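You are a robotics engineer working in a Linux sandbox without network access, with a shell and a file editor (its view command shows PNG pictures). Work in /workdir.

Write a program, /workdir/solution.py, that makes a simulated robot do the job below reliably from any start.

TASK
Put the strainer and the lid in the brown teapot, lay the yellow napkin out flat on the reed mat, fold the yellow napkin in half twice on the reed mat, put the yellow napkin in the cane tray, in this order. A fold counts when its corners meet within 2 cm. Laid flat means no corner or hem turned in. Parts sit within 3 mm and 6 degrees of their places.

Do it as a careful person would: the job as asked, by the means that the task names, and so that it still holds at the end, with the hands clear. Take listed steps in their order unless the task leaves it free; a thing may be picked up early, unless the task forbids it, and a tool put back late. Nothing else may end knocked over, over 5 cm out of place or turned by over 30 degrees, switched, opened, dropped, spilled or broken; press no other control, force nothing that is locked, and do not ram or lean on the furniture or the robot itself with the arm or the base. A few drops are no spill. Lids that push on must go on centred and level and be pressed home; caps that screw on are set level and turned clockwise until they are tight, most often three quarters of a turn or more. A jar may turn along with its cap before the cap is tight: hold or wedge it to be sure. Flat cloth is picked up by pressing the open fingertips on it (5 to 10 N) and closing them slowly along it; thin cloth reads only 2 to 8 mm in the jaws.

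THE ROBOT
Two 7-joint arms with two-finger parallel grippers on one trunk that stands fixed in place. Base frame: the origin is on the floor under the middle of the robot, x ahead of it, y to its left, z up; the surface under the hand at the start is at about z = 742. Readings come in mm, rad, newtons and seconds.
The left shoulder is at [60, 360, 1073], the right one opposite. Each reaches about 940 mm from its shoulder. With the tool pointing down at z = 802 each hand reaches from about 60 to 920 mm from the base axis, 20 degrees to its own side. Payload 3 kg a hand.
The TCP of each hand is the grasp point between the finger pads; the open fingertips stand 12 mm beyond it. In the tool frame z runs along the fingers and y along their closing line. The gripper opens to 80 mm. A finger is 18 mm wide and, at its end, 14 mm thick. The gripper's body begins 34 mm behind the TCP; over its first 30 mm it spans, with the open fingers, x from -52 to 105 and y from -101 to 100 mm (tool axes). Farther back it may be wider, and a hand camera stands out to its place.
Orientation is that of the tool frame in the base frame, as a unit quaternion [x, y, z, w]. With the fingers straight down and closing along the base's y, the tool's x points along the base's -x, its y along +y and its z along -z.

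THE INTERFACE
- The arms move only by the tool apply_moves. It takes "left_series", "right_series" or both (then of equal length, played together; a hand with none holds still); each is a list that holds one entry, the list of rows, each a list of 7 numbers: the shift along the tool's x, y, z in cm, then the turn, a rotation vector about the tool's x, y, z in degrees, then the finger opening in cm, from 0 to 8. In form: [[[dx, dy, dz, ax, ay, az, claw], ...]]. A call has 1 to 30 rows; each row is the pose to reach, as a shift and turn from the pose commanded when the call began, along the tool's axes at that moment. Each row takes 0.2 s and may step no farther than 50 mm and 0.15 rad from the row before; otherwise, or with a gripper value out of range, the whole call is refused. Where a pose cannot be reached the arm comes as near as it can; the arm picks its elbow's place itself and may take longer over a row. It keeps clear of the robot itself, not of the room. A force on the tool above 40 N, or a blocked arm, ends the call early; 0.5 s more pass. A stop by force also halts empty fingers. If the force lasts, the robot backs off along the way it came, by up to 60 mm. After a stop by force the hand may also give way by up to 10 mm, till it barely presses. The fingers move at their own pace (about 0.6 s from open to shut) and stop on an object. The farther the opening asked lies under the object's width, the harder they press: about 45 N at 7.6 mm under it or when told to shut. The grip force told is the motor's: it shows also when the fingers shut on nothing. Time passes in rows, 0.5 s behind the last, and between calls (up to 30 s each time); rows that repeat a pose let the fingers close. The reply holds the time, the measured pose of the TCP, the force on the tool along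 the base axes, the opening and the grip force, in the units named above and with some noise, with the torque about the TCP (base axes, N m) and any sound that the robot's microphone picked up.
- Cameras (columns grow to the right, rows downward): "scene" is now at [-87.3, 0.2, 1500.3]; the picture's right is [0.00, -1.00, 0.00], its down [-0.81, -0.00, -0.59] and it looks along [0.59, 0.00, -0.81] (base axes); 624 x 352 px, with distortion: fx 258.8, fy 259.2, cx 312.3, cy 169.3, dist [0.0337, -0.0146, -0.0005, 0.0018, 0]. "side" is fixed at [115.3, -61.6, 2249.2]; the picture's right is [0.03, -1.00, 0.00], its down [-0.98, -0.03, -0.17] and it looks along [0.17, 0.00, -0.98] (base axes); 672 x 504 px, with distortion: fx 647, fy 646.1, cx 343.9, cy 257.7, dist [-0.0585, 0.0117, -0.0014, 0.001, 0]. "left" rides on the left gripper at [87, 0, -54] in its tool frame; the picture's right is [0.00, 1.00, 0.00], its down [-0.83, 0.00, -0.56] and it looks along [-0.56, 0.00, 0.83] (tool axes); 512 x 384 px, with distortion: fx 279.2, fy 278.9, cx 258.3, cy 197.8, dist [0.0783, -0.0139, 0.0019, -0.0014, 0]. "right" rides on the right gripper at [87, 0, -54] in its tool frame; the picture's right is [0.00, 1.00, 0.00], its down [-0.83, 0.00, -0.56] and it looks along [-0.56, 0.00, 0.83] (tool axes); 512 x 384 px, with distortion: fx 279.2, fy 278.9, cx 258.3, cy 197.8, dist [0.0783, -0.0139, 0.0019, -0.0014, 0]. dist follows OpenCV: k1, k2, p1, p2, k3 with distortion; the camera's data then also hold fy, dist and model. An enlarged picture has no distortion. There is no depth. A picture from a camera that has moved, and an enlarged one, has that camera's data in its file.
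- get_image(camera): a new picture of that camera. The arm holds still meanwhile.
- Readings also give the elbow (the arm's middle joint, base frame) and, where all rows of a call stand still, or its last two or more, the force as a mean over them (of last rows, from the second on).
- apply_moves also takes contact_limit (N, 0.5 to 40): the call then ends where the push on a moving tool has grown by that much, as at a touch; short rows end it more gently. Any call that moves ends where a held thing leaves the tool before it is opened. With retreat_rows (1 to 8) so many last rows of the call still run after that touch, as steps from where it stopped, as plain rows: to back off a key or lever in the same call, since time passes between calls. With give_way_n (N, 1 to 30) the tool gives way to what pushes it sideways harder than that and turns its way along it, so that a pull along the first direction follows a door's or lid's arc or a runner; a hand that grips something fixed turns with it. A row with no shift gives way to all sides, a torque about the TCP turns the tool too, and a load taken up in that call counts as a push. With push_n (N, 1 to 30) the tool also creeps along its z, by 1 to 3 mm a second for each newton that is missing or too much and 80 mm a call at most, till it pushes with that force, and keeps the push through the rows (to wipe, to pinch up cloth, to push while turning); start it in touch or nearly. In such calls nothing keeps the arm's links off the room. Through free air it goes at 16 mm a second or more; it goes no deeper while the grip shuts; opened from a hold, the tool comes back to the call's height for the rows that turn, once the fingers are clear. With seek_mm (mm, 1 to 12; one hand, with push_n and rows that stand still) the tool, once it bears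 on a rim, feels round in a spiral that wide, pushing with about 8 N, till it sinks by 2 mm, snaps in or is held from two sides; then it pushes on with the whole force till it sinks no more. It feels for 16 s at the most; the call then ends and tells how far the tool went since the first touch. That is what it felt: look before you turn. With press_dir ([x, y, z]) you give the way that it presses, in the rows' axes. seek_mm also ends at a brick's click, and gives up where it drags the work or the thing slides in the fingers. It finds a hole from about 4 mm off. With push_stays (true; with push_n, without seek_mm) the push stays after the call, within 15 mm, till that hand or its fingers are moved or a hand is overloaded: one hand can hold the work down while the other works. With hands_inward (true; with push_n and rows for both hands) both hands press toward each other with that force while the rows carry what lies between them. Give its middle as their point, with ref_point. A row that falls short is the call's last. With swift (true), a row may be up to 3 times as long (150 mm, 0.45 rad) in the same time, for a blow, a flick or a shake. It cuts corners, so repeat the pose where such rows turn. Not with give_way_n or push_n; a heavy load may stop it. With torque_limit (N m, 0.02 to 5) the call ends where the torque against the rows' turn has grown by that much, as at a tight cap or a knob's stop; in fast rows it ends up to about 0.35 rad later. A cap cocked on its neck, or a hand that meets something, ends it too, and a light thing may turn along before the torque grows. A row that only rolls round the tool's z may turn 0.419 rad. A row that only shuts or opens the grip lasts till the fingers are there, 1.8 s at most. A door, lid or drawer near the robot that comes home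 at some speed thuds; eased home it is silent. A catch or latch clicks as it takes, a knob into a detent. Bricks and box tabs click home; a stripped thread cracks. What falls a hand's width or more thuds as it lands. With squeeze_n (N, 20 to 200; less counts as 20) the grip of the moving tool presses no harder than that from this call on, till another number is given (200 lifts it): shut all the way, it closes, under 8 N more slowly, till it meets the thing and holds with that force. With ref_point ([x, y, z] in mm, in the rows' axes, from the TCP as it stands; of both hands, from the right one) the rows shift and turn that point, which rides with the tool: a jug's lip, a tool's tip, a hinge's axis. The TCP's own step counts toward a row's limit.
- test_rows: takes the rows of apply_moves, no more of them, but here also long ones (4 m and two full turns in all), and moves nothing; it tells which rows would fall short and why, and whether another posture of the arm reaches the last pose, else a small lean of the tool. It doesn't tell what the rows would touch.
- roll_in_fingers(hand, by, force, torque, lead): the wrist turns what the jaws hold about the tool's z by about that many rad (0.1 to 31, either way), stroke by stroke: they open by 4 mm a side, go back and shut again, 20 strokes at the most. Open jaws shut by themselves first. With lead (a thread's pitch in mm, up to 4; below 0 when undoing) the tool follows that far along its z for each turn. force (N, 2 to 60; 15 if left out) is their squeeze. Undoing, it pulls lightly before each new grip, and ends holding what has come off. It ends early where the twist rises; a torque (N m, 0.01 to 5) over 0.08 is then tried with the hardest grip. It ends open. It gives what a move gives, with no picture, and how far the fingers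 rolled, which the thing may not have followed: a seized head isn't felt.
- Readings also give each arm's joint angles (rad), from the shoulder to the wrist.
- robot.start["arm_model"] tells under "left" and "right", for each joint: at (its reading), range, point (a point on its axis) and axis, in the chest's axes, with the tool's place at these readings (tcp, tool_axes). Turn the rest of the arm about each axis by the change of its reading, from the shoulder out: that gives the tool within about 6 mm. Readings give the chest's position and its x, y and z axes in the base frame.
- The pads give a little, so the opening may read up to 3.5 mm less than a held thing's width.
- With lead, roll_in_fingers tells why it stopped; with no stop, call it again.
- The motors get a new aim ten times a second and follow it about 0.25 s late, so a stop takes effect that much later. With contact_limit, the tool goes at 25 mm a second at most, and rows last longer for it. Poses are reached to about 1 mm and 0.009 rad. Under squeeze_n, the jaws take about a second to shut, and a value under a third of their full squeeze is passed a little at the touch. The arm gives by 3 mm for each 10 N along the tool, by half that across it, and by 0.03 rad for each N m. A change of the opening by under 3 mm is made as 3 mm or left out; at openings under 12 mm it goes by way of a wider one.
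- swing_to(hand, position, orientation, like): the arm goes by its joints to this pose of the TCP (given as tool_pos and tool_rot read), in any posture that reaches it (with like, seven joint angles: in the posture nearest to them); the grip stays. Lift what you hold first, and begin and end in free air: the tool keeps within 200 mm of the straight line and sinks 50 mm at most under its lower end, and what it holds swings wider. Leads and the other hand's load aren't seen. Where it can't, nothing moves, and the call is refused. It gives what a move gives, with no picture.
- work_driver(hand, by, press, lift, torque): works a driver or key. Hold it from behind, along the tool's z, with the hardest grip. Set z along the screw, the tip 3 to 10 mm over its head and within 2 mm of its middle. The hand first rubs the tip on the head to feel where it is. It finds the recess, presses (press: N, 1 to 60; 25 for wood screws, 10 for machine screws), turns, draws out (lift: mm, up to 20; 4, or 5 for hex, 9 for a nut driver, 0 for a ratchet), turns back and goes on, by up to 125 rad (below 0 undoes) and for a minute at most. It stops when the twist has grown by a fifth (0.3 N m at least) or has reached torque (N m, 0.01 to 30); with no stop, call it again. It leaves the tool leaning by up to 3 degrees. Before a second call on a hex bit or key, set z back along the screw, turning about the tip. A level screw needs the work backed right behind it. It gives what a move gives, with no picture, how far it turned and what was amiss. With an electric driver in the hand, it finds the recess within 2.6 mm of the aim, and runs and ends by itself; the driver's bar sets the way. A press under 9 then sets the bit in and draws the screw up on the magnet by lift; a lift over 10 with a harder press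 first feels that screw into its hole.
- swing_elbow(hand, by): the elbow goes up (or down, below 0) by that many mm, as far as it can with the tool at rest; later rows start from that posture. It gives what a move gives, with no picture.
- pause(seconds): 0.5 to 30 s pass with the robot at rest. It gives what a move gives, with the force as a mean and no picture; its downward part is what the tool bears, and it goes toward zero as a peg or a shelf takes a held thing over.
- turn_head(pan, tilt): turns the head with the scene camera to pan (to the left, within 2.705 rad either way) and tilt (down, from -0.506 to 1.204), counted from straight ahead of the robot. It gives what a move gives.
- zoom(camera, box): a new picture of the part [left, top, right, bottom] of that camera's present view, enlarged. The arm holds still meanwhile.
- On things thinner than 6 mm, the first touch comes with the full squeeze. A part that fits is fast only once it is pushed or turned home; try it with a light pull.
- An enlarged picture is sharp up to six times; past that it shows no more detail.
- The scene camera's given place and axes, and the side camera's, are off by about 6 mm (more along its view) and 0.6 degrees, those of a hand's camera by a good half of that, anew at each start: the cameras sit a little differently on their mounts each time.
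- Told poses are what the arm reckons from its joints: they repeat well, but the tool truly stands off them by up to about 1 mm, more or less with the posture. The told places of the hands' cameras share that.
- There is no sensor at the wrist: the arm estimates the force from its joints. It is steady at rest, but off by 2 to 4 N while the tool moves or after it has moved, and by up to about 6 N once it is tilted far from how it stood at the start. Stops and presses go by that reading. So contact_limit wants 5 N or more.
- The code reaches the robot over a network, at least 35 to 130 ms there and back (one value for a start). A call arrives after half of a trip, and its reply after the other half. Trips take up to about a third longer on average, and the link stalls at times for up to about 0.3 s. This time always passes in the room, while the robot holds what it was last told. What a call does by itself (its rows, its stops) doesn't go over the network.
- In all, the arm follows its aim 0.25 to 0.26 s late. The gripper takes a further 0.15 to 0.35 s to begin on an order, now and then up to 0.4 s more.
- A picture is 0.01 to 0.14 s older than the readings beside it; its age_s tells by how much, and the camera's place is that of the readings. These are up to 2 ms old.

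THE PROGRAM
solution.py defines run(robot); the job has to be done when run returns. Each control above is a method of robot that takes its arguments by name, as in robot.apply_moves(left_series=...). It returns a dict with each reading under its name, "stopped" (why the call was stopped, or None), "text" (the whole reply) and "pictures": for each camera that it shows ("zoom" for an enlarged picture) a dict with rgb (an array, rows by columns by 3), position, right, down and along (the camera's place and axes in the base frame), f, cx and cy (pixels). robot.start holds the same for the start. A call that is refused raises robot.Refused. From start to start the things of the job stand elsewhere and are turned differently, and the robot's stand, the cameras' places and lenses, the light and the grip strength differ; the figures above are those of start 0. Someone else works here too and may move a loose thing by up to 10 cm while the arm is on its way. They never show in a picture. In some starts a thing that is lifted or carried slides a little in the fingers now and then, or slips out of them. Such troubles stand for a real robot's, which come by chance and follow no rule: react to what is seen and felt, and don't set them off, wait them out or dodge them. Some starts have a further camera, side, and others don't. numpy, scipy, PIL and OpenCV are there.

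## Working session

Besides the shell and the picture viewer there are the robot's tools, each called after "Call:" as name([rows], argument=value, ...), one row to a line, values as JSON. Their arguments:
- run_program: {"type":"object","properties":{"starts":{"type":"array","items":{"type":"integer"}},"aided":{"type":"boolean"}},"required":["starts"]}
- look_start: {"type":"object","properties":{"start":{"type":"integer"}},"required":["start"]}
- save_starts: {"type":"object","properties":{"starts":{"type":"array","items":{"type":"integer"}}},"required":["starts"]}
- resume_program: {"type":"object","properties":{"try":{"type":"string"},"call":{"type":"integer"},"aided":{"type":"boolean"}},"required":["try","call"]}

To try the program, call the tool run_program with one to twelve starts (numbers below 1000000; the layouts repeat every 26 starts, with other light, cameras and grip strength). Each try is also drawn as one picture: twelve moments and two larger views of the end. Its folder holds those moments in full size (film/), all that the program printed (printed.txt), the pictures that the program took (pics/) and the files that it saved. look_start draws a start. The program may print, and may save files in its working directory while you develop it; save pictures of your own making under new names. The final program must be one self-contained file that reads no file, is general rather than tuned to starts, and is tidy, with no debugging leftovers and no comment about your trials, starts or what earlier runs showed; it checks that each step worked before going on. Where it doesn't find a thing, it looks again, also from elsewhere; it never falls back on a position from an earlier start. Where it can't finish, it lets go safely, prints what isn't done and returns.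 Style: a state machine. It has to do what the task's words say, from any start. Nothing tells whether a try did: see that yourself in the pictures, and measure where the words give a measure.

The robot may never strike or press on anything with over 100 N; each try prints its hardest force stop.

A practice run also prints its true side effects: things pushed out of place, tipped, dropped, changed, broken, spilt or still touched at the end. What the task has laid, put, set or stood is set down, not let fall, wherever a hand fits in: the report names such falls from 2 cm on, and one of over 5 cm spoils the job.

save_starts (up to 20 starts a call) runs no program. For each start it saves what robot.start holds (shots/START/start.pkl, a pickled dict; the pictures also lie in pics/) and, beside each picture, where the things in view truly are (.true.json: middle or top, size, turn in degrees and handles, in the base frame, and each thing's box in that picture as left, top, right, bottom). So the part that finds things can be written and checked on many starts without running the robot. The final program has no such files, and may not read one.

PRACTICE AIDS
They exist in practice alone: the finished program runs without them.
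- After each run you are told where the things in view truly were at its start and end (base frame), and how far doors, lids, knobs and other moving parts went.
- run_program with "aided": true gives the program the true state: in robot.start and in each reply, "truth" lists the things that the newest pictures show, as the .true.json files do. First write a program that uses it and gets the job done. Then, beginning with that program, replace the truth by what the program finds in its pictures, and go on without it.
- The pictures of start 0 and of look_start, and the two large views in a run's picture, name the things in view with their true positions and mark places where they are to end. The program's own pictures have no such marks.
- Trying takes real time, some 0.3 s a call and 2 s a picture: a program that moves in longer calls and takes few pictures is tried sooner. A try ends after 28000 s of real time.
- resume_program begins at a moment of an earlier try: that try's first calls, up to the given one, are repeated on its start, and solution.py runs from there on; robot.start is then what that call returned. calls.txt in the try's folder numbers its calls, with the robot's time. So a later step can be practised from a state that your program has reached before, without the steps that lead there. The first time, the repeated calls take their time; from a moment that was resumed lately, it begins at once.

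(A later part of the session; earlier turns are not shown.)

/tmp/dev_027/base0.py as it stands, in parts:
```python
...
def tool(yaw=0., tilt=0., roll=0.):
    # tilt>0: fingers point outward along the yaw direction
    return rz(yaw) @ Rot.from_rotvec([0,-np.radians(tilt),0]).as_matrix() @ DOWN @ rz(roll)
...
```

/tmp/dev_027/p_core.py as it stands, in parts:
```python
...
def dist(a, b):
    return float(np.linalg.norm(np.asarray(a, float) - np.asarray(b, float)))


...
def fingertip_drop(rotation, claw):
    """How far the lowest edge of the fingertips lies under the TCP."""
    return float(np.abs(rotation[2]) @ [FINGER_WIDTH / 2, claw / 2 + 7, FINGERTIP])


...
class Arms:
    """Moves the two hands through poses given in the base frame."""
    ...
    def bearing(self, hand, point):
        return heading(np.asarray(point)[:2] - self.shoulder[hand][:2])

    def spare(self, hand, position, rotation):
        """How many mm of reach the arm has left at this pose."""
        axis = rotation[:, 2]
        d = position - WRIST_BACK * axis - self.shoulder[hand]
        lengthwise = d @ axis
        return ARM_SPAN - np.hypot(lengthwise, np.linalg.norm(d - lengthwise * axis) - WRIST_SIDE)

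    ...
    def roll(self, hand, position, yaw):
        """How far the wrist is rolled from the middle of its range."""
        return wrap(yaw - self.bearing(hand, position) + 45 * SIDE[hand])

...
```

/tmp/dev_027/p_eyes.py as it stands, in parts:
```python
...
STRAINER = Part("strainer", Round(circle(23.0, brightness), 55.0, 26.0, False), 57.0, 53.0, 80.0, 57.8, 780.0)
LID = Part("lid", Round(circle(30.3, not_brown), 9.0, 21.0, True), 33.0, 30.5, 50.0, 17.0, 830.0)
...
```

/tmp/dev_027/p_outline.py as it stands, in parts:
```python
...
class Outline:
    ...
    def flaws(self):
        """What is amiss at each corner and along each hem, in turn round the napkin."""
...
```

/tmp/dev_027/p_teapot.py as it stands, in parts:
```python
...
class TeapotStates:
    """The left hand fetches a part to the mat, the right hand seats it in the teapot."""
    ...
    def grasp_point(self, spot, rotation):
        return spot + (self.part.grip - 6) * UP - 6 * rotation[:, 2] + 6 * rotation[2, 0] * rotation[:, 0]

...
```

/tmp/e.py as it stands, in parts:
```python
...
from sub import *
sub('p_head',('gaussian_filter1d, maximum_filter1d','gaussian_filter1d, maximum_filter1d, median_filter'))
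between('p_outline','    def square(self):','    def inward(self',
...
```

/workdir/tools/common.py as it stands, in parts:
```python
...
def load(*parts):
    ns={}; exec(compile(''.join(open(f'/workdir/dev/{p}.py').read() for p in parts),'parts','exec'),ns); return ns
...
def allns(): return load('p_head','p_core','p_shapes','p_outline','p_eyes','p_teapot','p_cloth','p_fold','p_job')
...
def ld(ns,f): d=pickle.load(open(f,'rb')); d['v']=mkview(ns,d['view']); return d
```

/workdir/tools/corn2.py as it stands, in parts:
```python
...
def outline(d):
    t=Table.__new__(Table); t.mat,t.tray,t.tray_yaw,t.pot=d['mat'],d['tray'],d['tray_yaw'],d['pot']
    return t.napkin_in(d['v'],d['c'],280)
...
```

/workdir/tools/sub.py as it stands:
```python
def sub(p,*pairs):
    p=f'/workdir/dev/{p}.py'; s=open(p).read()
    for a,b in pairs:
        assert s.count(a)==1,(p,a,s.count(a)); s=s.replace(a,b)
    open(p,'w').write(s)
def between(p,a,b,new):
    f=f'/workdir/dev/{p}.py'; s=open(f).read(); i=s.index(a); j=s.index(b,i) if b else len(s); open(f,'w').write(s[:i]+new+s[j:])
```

View /tmp/m.png

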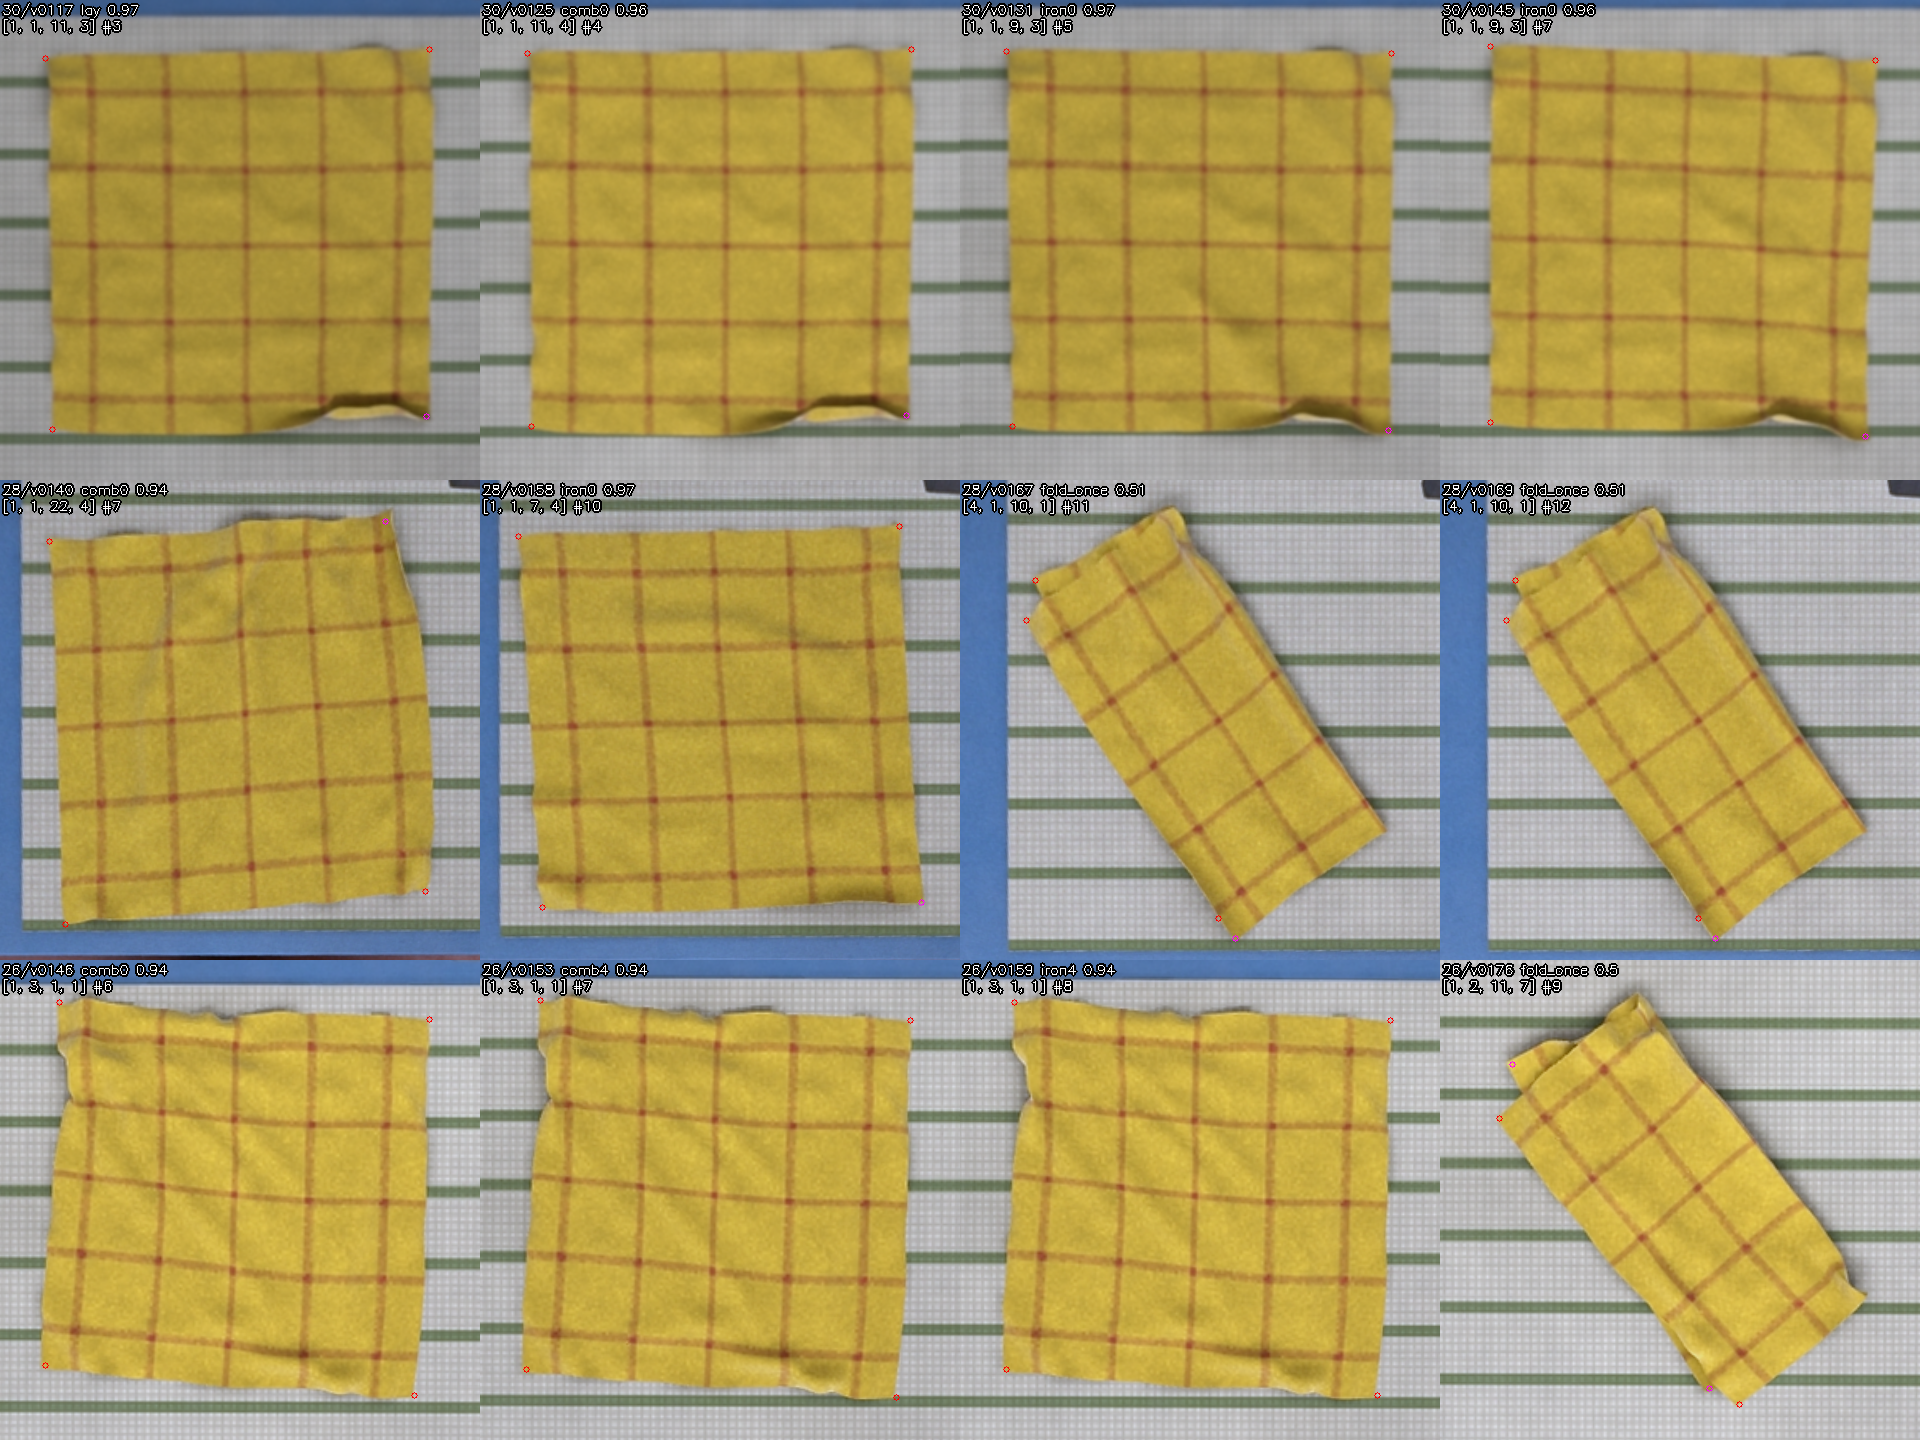

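```bash
cd /workdir; sed -i "s/sub('p_head'/sub('p_core'/" /tmp/e.py; python3 /tmp/e.py && python3 tools/flaws.py 020 0:84:4
```

```text
85
```

View /tmp/m.png

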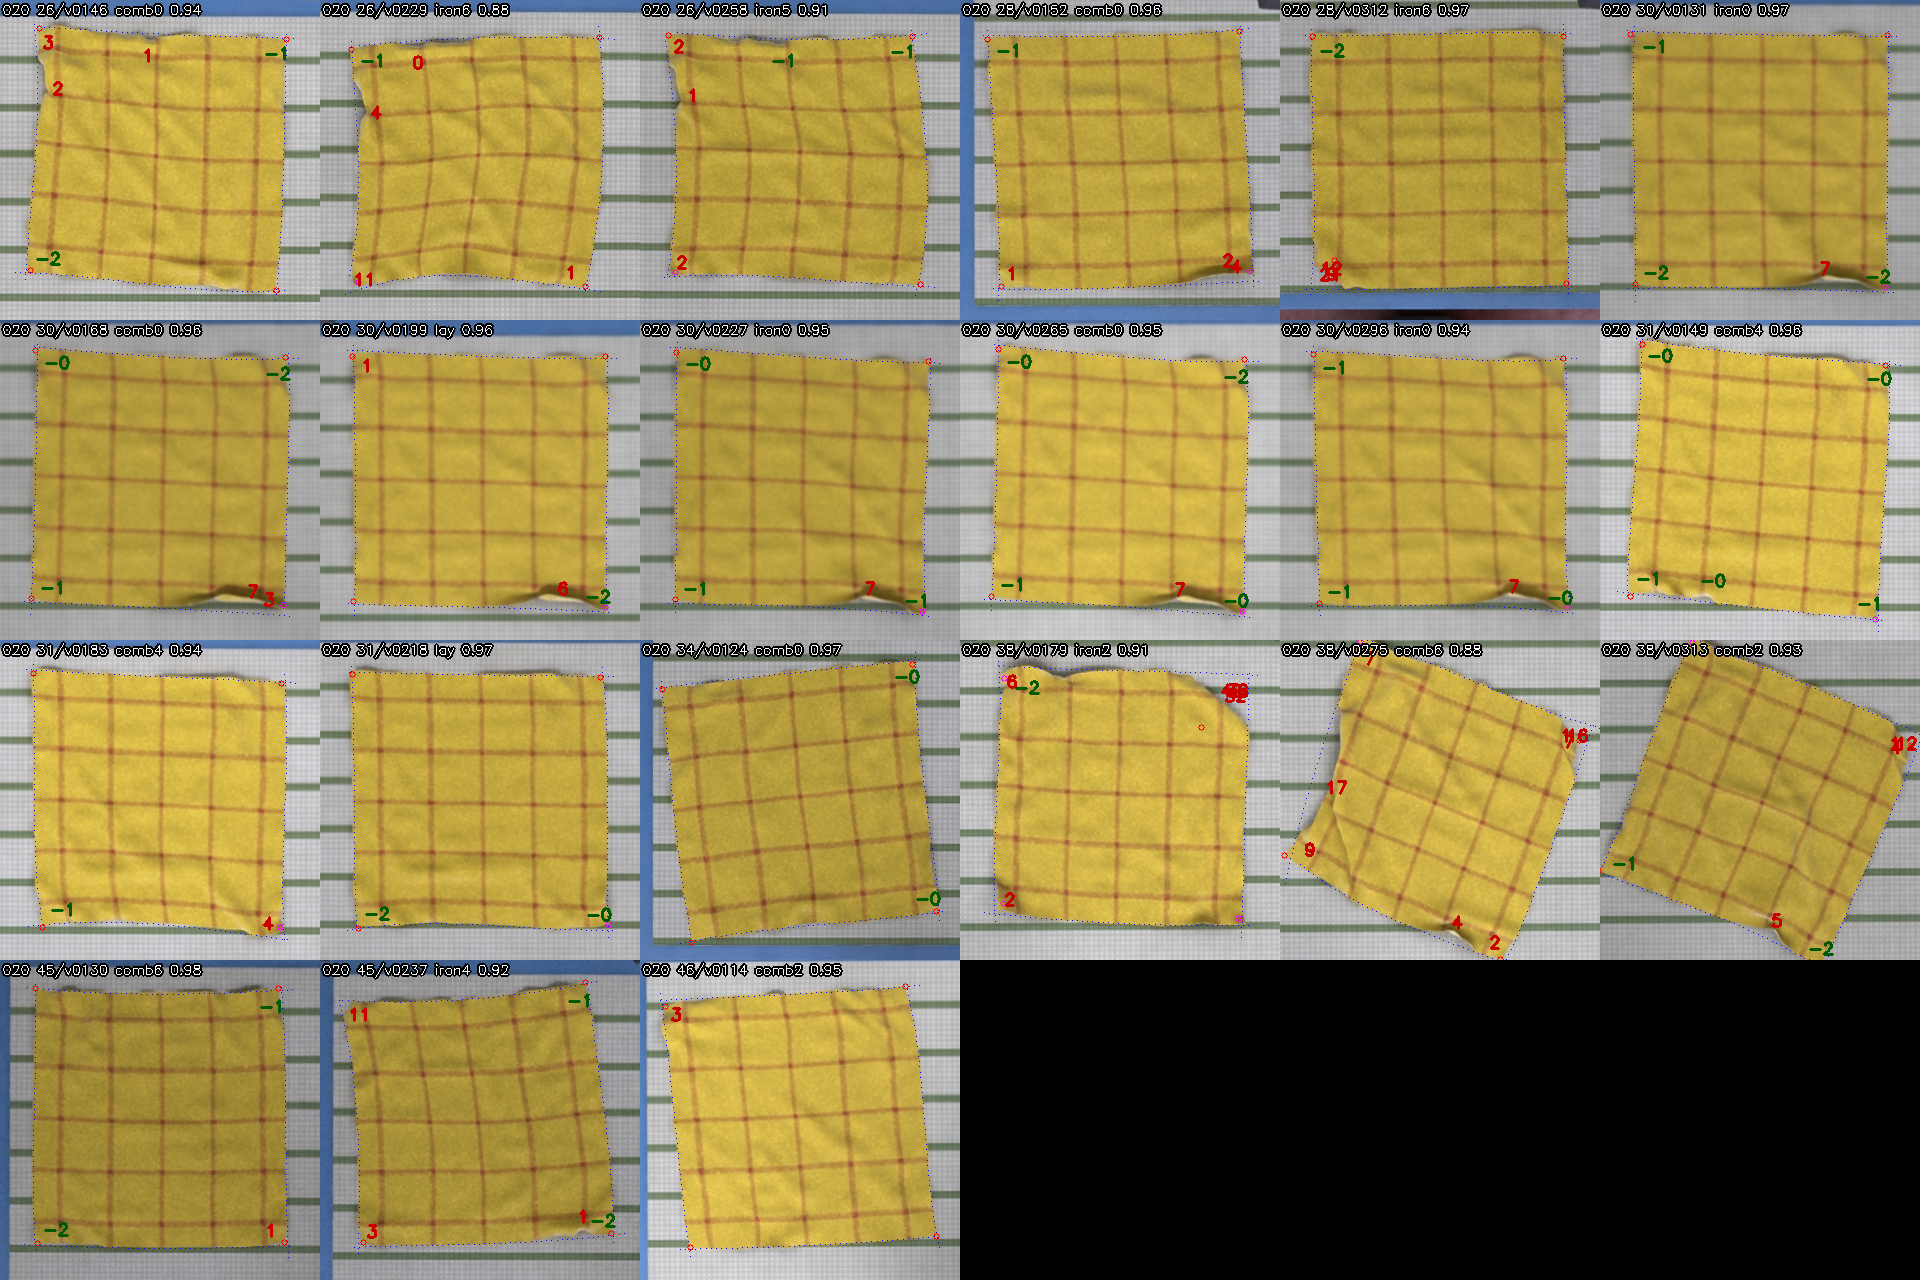

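```bash
cd /workdir; cat > /tmp/a.py <<'E'
import sys; sys.path.insert(0,'/workdir/tools')
from corn2 import *
np.set_printoptions(precision=0,suppress=True)
last=None; E=[]
for f in sorted(sum((glob.glob(f'/workdir/runs/{r}*/v*napkin.pkl') for r in ('018','020','027')),[])):
    d=pickle.load(open(f,'rb')); T=d['truth']['yellow napkin']
    if T['lies_open']>=0.9 and d['did'] not in('centre',last):
        o=outline(ld(ns,f)); fl=o.flaws(); q=np.array([x.point for x in fl[::2]]); Cn=np.array(T['own_corners'])[:,:2]
        Cn=Cn[[np.argmin(np.linalg.norm(Cn-p,axis=1)) for p in q]]
        if np.linalg.norm(Cn-q,axis=1).max()<11:
            L=lambda q:np.r_[np.linalg.norm(np.roll(q,-1,0)-q,axis=1),dist(q[0],q[2]),dist(q[1],q[3])]
            E.append(np.r_[L(q),L(Cn),T['lies_open']*100])
    last=d['did']
E=np.array(E); print(len(E)); print(E[::4]); D=E[:,:6]-E[:,6:12]; np.set_printoptions(precision=1); print(D.mean(0),D.std(0), np.std(D[:,4]-D[:,5]))
E
python3 /tmp/a.py
```

```text
68
[[295. 291. 279. 276. 392. 415. 289. 288. 274. 273. 390. 405.  90.]
 [293. 295. 294. 290. 407. 422. 290. 294. 288. 284. 404. 414.  95.]
 [291. 291. 294. 293. 407. 420. 290. 287. 293. 288. 406. 413.  97.]
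 [295. 294. 291. 292. 420. 408. 288. 297. 289. 291. 415. 409.  97.]
 [295. 294. 288. 283. 396. 423. 289. 288. 282. 276. 390. 412.  92.]
 [294. 287. 292. 290. 422. 400. 293. 281. 287. 289. 420. 393.  94.]
 [295. 292. 295. 290. 421. 407. 294. 287. 291. 290. 420. 401.  96.]
 [294. 289. 279. 290. 398. 416. 290. 286. 270. 281. 392. 405.  92.]
 [295. 295. 297. 293. 423. 412. 290. 297. 290. 289. 417. 407.  96.]
 [295. 291. 294. 290. 422. 406. 289. 291. 288. 289. 416. 402.  95.]
 [297. 292. 296. 294. 425. 409. 292. 291. 285. 291. 414. 406.  96.]
 [290. 288. 295. 290. 424. 398. 288. 285. 287. 287. 414. 397.  94.]
 [297. 290. 296. 294. 423. 409. 290. 287. 287. 291. 412. 404.  96.]
 [296. 289. 292. 291. 425. 402. 291. 285. 291. 285. 418. 397.  96.]
 [294. 291. 297. 289. 421. 407. 284. 288. 294. 287. 413. 402.  96.]
 [294. 287. 295. 292. 417. 410. 293. 284. 292. 287. 412. 406.  97.]
 [281. 283. 291. 294. 402. 410. 277. 276. 281. 291. 393. 402.  91.]]
[3.6 3.3 6.2 3.4 6.2 5.4] [2.6 3.2 3.2 2.4 3.6 3. ] 5.22789556912819
```

```bash
cd /workdir; grep -n -A14 "NAPKIN after fold_again" runs/020_start34/log.txt | cut -c1-230 | head -50; grep -c "pinch False" runs/020_start34/log.txt; grep "pinch False" runs/020_start34/log.txt | cut -c1-150 | head -5
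```

```text
94:[143 300s 877] NAPKIN after fold_again area 30 box [168.8 179.8] flaws  open 0.29 near 36 all 54 [[612, -236, 743], [609, -200, 744], [609, -199, 745], [582, -191, 743]]
95-[143 300s 877] STATE start_over
96-[143 300s 877] STATE spread
97:[145 302s 879] NAPKIN after fold_again area 30 box [169.4 180.2] flaws  open 0.29 near 36 all 54 [[612, -236, 743], [609, -200, 744], [609, -199, 745], [582, -191, 743]]
98-[145 302s 879] STATE choose_hanging
99-[145 302s 879] STATE drag
100-[150 312s 890]    press [(1.5, 4.8)]
101-[153 316s 903]    lift True [(0.6, 0.1)] 
102-[153 316s 903]    pinch False [(array([ 630. , -213.9]), 321, 10, 0)] [0.6]
103-[155 318s 906] STATE spread
104-[157 324s 913]    SWING left True
105-[158 324s 914] NAPKIN after drag area 31 box [169.5 182.4] flaws  open 0.3 near 38 all 55 [[601, -251, 743], [597, -213, 744], [597, -212, 745], [571, -205, 743]]
106-[158 324s 914] STATE choose_hanging
107-[158 324s 914] STATE drag
108-[161 333s 925]    press [(1.3, 7.8)]
109-[164 336s 936]    lift True [(0.0, 30.8)] 
110-[164 336s 936]    pinch False [(array([ 619.1, -229. ]), 142, 0, 0)] [0.0]
111-[166 339s 939] STATE spread
17
[153 316s 903]    pinch False [(array([ 630. , -213.9]), 321, 10, 0)] [0.6]
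[164 336s 936]    pinch False [(array([ 619.1, -229. ]), 142, 0, 0)] [0.0]
[174 356s 967]    pinch False [(array([ 607.4, -243.9]), 140, 0, 0)] [0.0]
[184 376s 1004]    pinch False [(array([ 593.2, -260.1]), 138, 0, 0)] [0.0]
[194 395s 1031]    pinch False [(array([ 578.8, -276.3]), 137, 0, 0)] [0.0]
```

```bash
cd /workdir; tail -22 runs/020_start32/log.txt | cut -c1-260; echo; grep -n "see\|STATE\|STOP\|move False" runs/020_start39/log.txt | sed -n 18,34p | cut -c1-200; ls runs/020_start32/*.pkl | tail -8; grep -h -B1 -A1 "part_slipped" runs/*/log.txt | grep STATE.part_sl | cut -c1-200
```

```text
[0 0s 0] STATE survey
[9 14s 24]    mat [ 615.8 -118.2] [615.0, -120.0, 742.0] [ 1.9  1.6  4.7  0.1 -0.2  0.1] [-0.1 -0.5 -1.9 -0.2  0.1 -0.1]
[11 18s 32]    pot [ 720.4 -470.5] [('rainer', [755.0, 181.0, 768.0], 0), ('ot lid', [745.0, 355.0, 756.0], 0), ('teapot', [720.0, -470.0, 785.0], 0)]
[11 18s 32]    tray [ 600.8 -468.2] 0 [597.0, -470.0, 751.0]
[11 18s 32] STATE find_part
[13 22s 39] STATE pick_part
[16 25s 44]    see [754.9 182.6 740. ] [('rainer', [755.0, 181.0, 768.0], 0)]
[18 28s 48]    moved {'contact_limit': 7} L[755.2 183.  793.2] F[-1.5 -1.   0.7] o79.9
[19 28s 50]    see [755.5 182.5 740.6] [('rainer', [755.0, 181.0, 768.0], 0)]
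[20 30s 54] STATE set_part_on_mat
[23 36s 66]    STOP stopped in row 5 (left hand): the force on the tool changed by as much as was asked; the c [58.3, 79.9]
[23 36s 66]    moved {'contact_limit': 5} L[586.4 -28.3 795.3] F[-0.1 -1.   0.1] o58.3
[24 38s 69] STATE pick_part
[27 42s 76]    see [587. -27. 742.] [('rainer', [586.0, -29.0, 770.0], 0)]
[29 45s 80]    moved {'contact_limit': 7} R[587.  -27.3 794. ] F[-1.   0.3  1.5] o79.9
[30 45s 81]    see [587.  -25.3 742. ] [('rainer', [586.0, -29.0, 770.0], 0)]
[31 47s 84] STATE seat_part
[34 52s 96]    STOP stopped in row 4 (right hand): the held thing left the tool; the commanded pose is now the [79.9, 0.0]
[34 52s 96] STATE part_slipped ('rainer', [656.0, -414.0, 780.0], 165) ('ot lid', [745.0, 355.0, 756.0], 0) ('teapot', [720.0, -470.0, 785.0], 0)
[35 53s 98] STATE find_part
[49 76s 134] STUCK the strainer was not found standing on the table
[50 79s 137] END 0 open 0.25 near 104 all 182 [[466, 248, 747], [525, 180, 742], [628, 165, 747], [524, 273, 757]]

27:[51 89s 164]    see [937.1 123.7 740. ] [('ot lid', [938.0, 124.0, 756.0], 0)]
30:[54 92s 169]    see [936.  123.7 740. ] [('ot lid', [938.0, 124.0, 756.0], 0)]
31:[55 94s 171] STATE pick_part
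32:[58 97s 176]    see [936.6 124.  741.4] [('ot lid', [938.0, 124.0, 756.0], 0)]
35:[61 100s 180]    see [935.8 123.6 740. ] [('ot lid', [938.0, 124.0, 756.0], 0)]
36:[62 102s 182] STATE pick_part
37:[65 104s 187]    see [936.1 123.9 741.7] [('ot lid', [938.0, 124.0, 756.0], 0)]
40:[68 107s 192]    see [936.1 123.3 740. ] [('ot lid', [938.0, 124.0, 756.0], 0)]
41:[69 109s 194] STATE pick_part
42:[72 112s 198]    see [936.5 123.8 741.5] [('ot lid', [938.0, 124.0, 756.0], 0)]
45:[75 115s 204]    see [936.3 123.5 740. ] [('ot lid', [938.0, 124.0, 756.0], 0)]
46:[76 117s 206] STATE pick_part
47:[79 120s 211]    see [936.5 123.9 741.6] [('ot lid', [938.0, 124.0, 756.0], 0)]
50:[82 123s 216]    see [936.3 123.6 740.6] [('ot lid', [938.0, 124.0, 756.0], 0)]
51:[83 124s 218] STATE pick_part
52:[86 127s 224]    see [936.2 123.8 741.5] [('ot lid', [938.0, 124.0, 756.0], 0)]
55:[89 130s 229]    see [936.1 123.6 740. ] [('ot lid', [938.0, 124.0, 756.0], 0)]
runs/020_start32/v0030_pick_part_right.pkl
runs/020_start32/v0037_find_part_right.pkl
runs/020_start32/v0039_find_part_left.pkl
runs/020_start32/v0041_find_part_right.pkl
runs/020_start32/v0043_find_part_right.pkl
runs/020_start32/v0045_find_part_left.pkl
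runs/020_start32/v0047_find_part_left.pkl
runs/020_start32/v0049_find_part_right.pkl
[22 32s 61] STATE part_slipped ('rainer', [587.0, 1.0, 770.0], 0) ('ot lid', [694.0, 322.0, 756.0], 0) ('teapot', [570.0, -370.0, 785.0], 0)
[43 69s 111] STATE part_slipped ('rainer', [602.0, -52.0, 770.0], 0) ('ot lid', [786.0, 396.0, 756.0], 0) ('teapot', [720.0, -320.0, 785.0], 0)
[58 90s 144] STATE part_slipped ('rainer', [718.0, -322.0, 844.0], 0) ('ot lid', [786.0, 396.0, 756.0], 0) ('teapot', [720.0, -320.0, 785.0], 0)
[22 33s 65] STATE part_slipped ('rainer', [639.0, 93.0, 770.0], 0) ('ot lid', [672.0, 449.0, 756.0], 0) ('teapot', [620.0, -270.0, 785.0], 0)
[64 94s 175] STATE part_slipped ('rainer', [620.0, -273.0, 808.0], 0) ('ot lid', [605.0, -67.0, 758.0], 0) ('teapot', [620.0, -270.0, 785.0], 0)
[22 31s 61] STATE part_slipped ('rainer', [631.0, 101.0, 770.0], 0) ('ot lid', [681.0, 424.0, 756.0], 0) ('teapot', [670.0, -370.0, 785.0], 0)
[52 74s 123] STATE part_slipped ('rainer', [571.0, -372.0, 808.0], 0) ('ot lid', [644.0, 174.0, 758.0], 135) ('teapot', [570.0, -370.0, 785.0], 0)
[34 52s 96] STATE part_slipped ('rainer', [656.0, -414.0, 780.0], 165) ('ot lid', [745.0, 355.0, 756.0], 0) ('teapot', [720.0, -470.0, 785.0], 0)
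[73 109s 195] STATE part_slipped ('rainer', [670.0, -272.0, 808.0], 0) ('ot lid', [609.0, -38.0, 758.0], 0) ('teapot', [670.0, -270.0, 785.0], 0)
[85 128s 225] STATE part_slipped ('rainer', [670.0, -272.0, 808.0], 0) ('ot lid', [617.0, -70.0, 758.0], 0) ('teapot', [670.0, -270.0, 785.0], 0)
```

```bash
cd /workdir; sed -n 1,29p runs/020_start39/log.txt | cut -c1-220 | grep -v "moved\|mat \|tray"; sed -n 28,34p runs/020_start39/log.txt | cut -c1-200; python3 - <<'E'
import json,glob,numpy as np
for s in range(26):
    f=glob.glob(f'/workdir/shots/{s}/pics/*scene*.true.json')
    if not f: continue
    T=json.load(open(f[0])); T=T['things'] if isinstance(T,dict) and 'things' in T else T
    T={t['name']:t for t in T}; g=lambda n:np.array(T[n].get('centre') or T[n].get('top'))[:2].astype(int).tolist() if n in T else None
    print(s,g('reed mat'),g('teapot strainer'),g('brown teapot lid'),g('yellow napkin'),end=' | ')
E
```

```text
[0 0s 0] STATE survey
[11 20s 35]    pot [ 769.4 -619.8] [('rainer', [784.0, 21.0, 768.0], 0), ('ot lid', [871.0, 86.0, 756.0], 0), ('teapot', [770.0, -620.0, 785.0], 0)]
[11 20s 35] STATE find_part
[13 24s 42] STATE pick_part
[16 31s 54]    see [784.5  20.7 740. ] [('rainer', [784.0, 21.0, 768.0], 0)]
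[19 34s 59]    see [784.1  20.4 740.5] [('rainer', [784.0, 21.0, 768.0], 0)]
[20 36s 62] STATE set_part_on_mat
[23 42s 74]    STOP stopped in row 5 (left hand): the force on the tool changed by as much as was asked; the c [57.9, 80.1]
[24 44s 78] STATE pick_part
[27 50s 87]    see [ 603.3 -116.1  742. ] [('rainer', [605.0, -118.0, 770.0], 0)]
[30 53s 91]    see [ 603.3 -114.9  742.3] [('rainer', [605.0, -118.0, 770.0], 0)]
[31 56s 95] STATE seat_part
[35 62s 117]    pot [ 769.9 -620.1] [('rainer', [769.0, -572.0, 873.0], 0), ('ot lid', [871.0, 86.0, 756.0], 0), ('teapot', [770.0, -620.0, 785.0], 0)]
[38 68s 130]    STOP stopped in row 14 (right hand): the force on the tool changed by as much as was asked; the [80.1, 57.6]
[39 70s 134] STATE check_seat ('rainer', [769.0, -623.0, 808.0], 0) ('ot lid', [871.0, 86.0, 756.0], 0) ('teapot', [770.0, -620.0, 785.0], 0)
[41 72s 137] STATE find_part
[43 76s 143] STATE pick_part
[44 78s 147]    TEXT ['left hand out of reach, approached as far as the arm can: row 10 (row 10: the arm is stretched; short by 10.0 mm and 0.14 rad)']
[48 86s 157]    see [929.4 120.  740. ] [('ot lid', [930.0, 119.0, 756.0], 0)]
[48 86s 157] STATE pick_part
[51 89s 164]    see [937.1 123.7 740. ] [('ot lid', [938.0, 124.0, 756.0], 0)]
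[53 92s 168]    TEXT ['left hand out of reach, approached as far as the arm can: row 5 (row 5: the arm is stretched; short by 6.0 mm and 0.0 rad)']
[53 92s 168]    TEXT ['left hand out of reach, approached as far as the arm can: row 5 (row 5: the arm is stretched; short by 6.0 mm and 0.0 rad)']
[53 92s 168]    moved {'contact_limit': 7} L[926.6 127.3 779.3] F[-2.2 -0.4  0.3] o50.1
[54 92s 169]    see [936.  123.7 740. ] [('ot lid', [938.0, 124.0, 756.0], 0)]
[55 94s 171] STATE pick_part
[58 97s 176]    see [936.6 124.  741.4] [('ot lid', [938.0, 124.0, 756.0], 0)]
[60 100s 179]    TEXT ['left hand out of reach, approached as far as the arm can: row 5 (row 5: the arm is stretched; short by 6.0 mm and 0.0 rad)']
[60 100s 179]    moved {'contact_limit': 7} L[926.5 126.6 780.4] F[-1.2  0.9  0.2] o50.1
0 [465, -20] [595, 253] [694, 322] [403, 375] | 1 [465, -20] [743, 131] [642, 342] [364, 312] | 2 [715, -120] [825, 313] [873, 181] [636, 244] | 3 [615, -120] [745, 172] [713, 301] [530, 237] | 4 [515, -20] [833, 142] [658, 359] [462, 347] | 5 [515, 80] [739, 324] [672, 449] [452, 451] | 6 [615, -120] [755, 181] [745, 355] [556, 238] | 7 [565, -20] [672, 234] [681, 424] [468, 339] | 8 [615, -220] [732, 92] [740, 213] [536, 123] | 9 [565, -70] [791, 246] [676, 387] [511, 308] | 10 [515, 30] [781, 136] [664, 358] [449, 343] | 11 [615, -120] [730, 142] [897, 165] [552, 264] | 12 [565, 80] [683, 409] [635, 519] [462, 452] | 13 [665, -270] [784, 21] [871, 86] [630, 91] | 14 [615, -20] [752, 294] [891, 312] [546, 314] | 15 [615, 30] [894, 250] [786, 396] [539, 369] | 16 [465, -70] [662, 177] [601, 382] [404, 242] | 17 [615, -120] [840, 156] [722, 272] [511, 239] | 18 [565, -120] [759, 250] [660, 250] [458, 217] | 19 [465, -70] [642, 240] [660, 365] [391, 274] | 20 [465, -170] [611, 85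] [685, 240] [364, 175] | 21 [465, -70] [659, 201] [637, 369] [389, 237] | 22 [515, -20] [776, 140] [624, 402] [420, 311] | 23 [565, -170] [726, 97] [822, 150] [517, 185] | 24 [565, -170] [760, 86] [712, 182] [495, 138] | 25 [665, -270] [794, 28] [895, 57] [602, 105] | 
```

```bash
cd /workdir; cat > /tmp/a.py <<'E'
import sys; sys.path.insert(0,'/workdir/tools')
from common import *
ns=allns(); globals().update(ns)
a=Arms.__new__(Arms); a.shoulder={'left':np.array([60,360,1073.]),'right':np.array([60,-360,1073.])}
t=TeapotStates(); 
for t.part,spot in ((LID,np.array([936.,124,740])),(LID,np.array([975.,100,740])),(STRAINER,np.array([975.,250,740]))):
  b=a.bearing('left',spot); print(t.part.name,spot)
  for tilt in range(36,73,6):
    r=tool(b-180,-tilt); g=t.grasp_point(spot,r); low=g[2]+min(r[2] @ (x, y, -34) for x in (-52, 105) for y in (-101, 101))
    r2=tool(b,tilt); g2=t.grasp_point(spot,r2); low2=g2[2]+min(r2[2] @ (x, y, -34) for x in (-52, 105) for y in (-101, 101))
    print(tilt,g-spot,round(a.spare('left',g,r),1),round(low-740),'tip',round(g[2]-fingertip_drop(r,50)-740))
E
python3 /tmp/a.py; grep -h " see \[" runs/0{14,15,16,17,18,20}*/log.txt | awk -F"[(,)]" '{print $3,$4}' | tr -d '[' | awk '{d=sqrt(($1-60)^2+($2-360)^2); if(d>835 && $2>-20) print int($1),int($2),int(d)}' | sort -k3 -n | uniq | tail -12 | tr '\n' ';'
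```

```text
lid [936. 124. 740.]
36 [-0.65  0.18 31.43] -35.5 28 tip 16
42 [-1.    0.27 31.65] -30.0 22 tip 17
48 [-1.42  0.38 31.83] -27.6 16 tip 17
54 [-1.93  0.52 31.95] -28.4 10 tip 18
60 [-2.51  0.68 32.  ] -32.3 4 tip 18
66 [-3.14  0.85 31.95] -39.3 -2 tip 19
72 [-3.81  1.03 31.78] -47.5 -7 tip 20
lid [975. 100. 740.]
36 [-0.65  0.18 31.43] -78.1 28 tip 16
42 [-0.99  0.28 31.65] -72.3 22 tip 17
48 [-1.42  0.4  31.83] -69.5 16 tip 17
54 [-1.92  0.55 31.95] -69.8 10 tip 18
60 [-2.5   0.71 32.  ] -73.3 4 tip 18
66 [-3.13  0.89 31.95] -79.8 -2 tip 19
72 [-3.79  1.08 31.78] -89.2 -7 tip 20
strainer [975. 250. 740.]
36 [-0.67  0.08 53.93] -44.1 51 tip 39
42 [-1.02  0.12 54.15] -37.9 45 tip 39
48 [-1.46  0.18 54.33] -34.7 38 tip 40
54 [-1.99  0.24 54.45] -34.6 32 tip 40
60 [-2.58  0.31 54.5 ] -37.7 26 tip 41
66 [-3.23  0.39 54.45] -43.9 21 tip 41
72 [-3.91  0.47 54.28] -53.1 15 tip 42
894 250 841;901 257 847;897 165 859;895 57 888;930 119 902;938 124 909;
```

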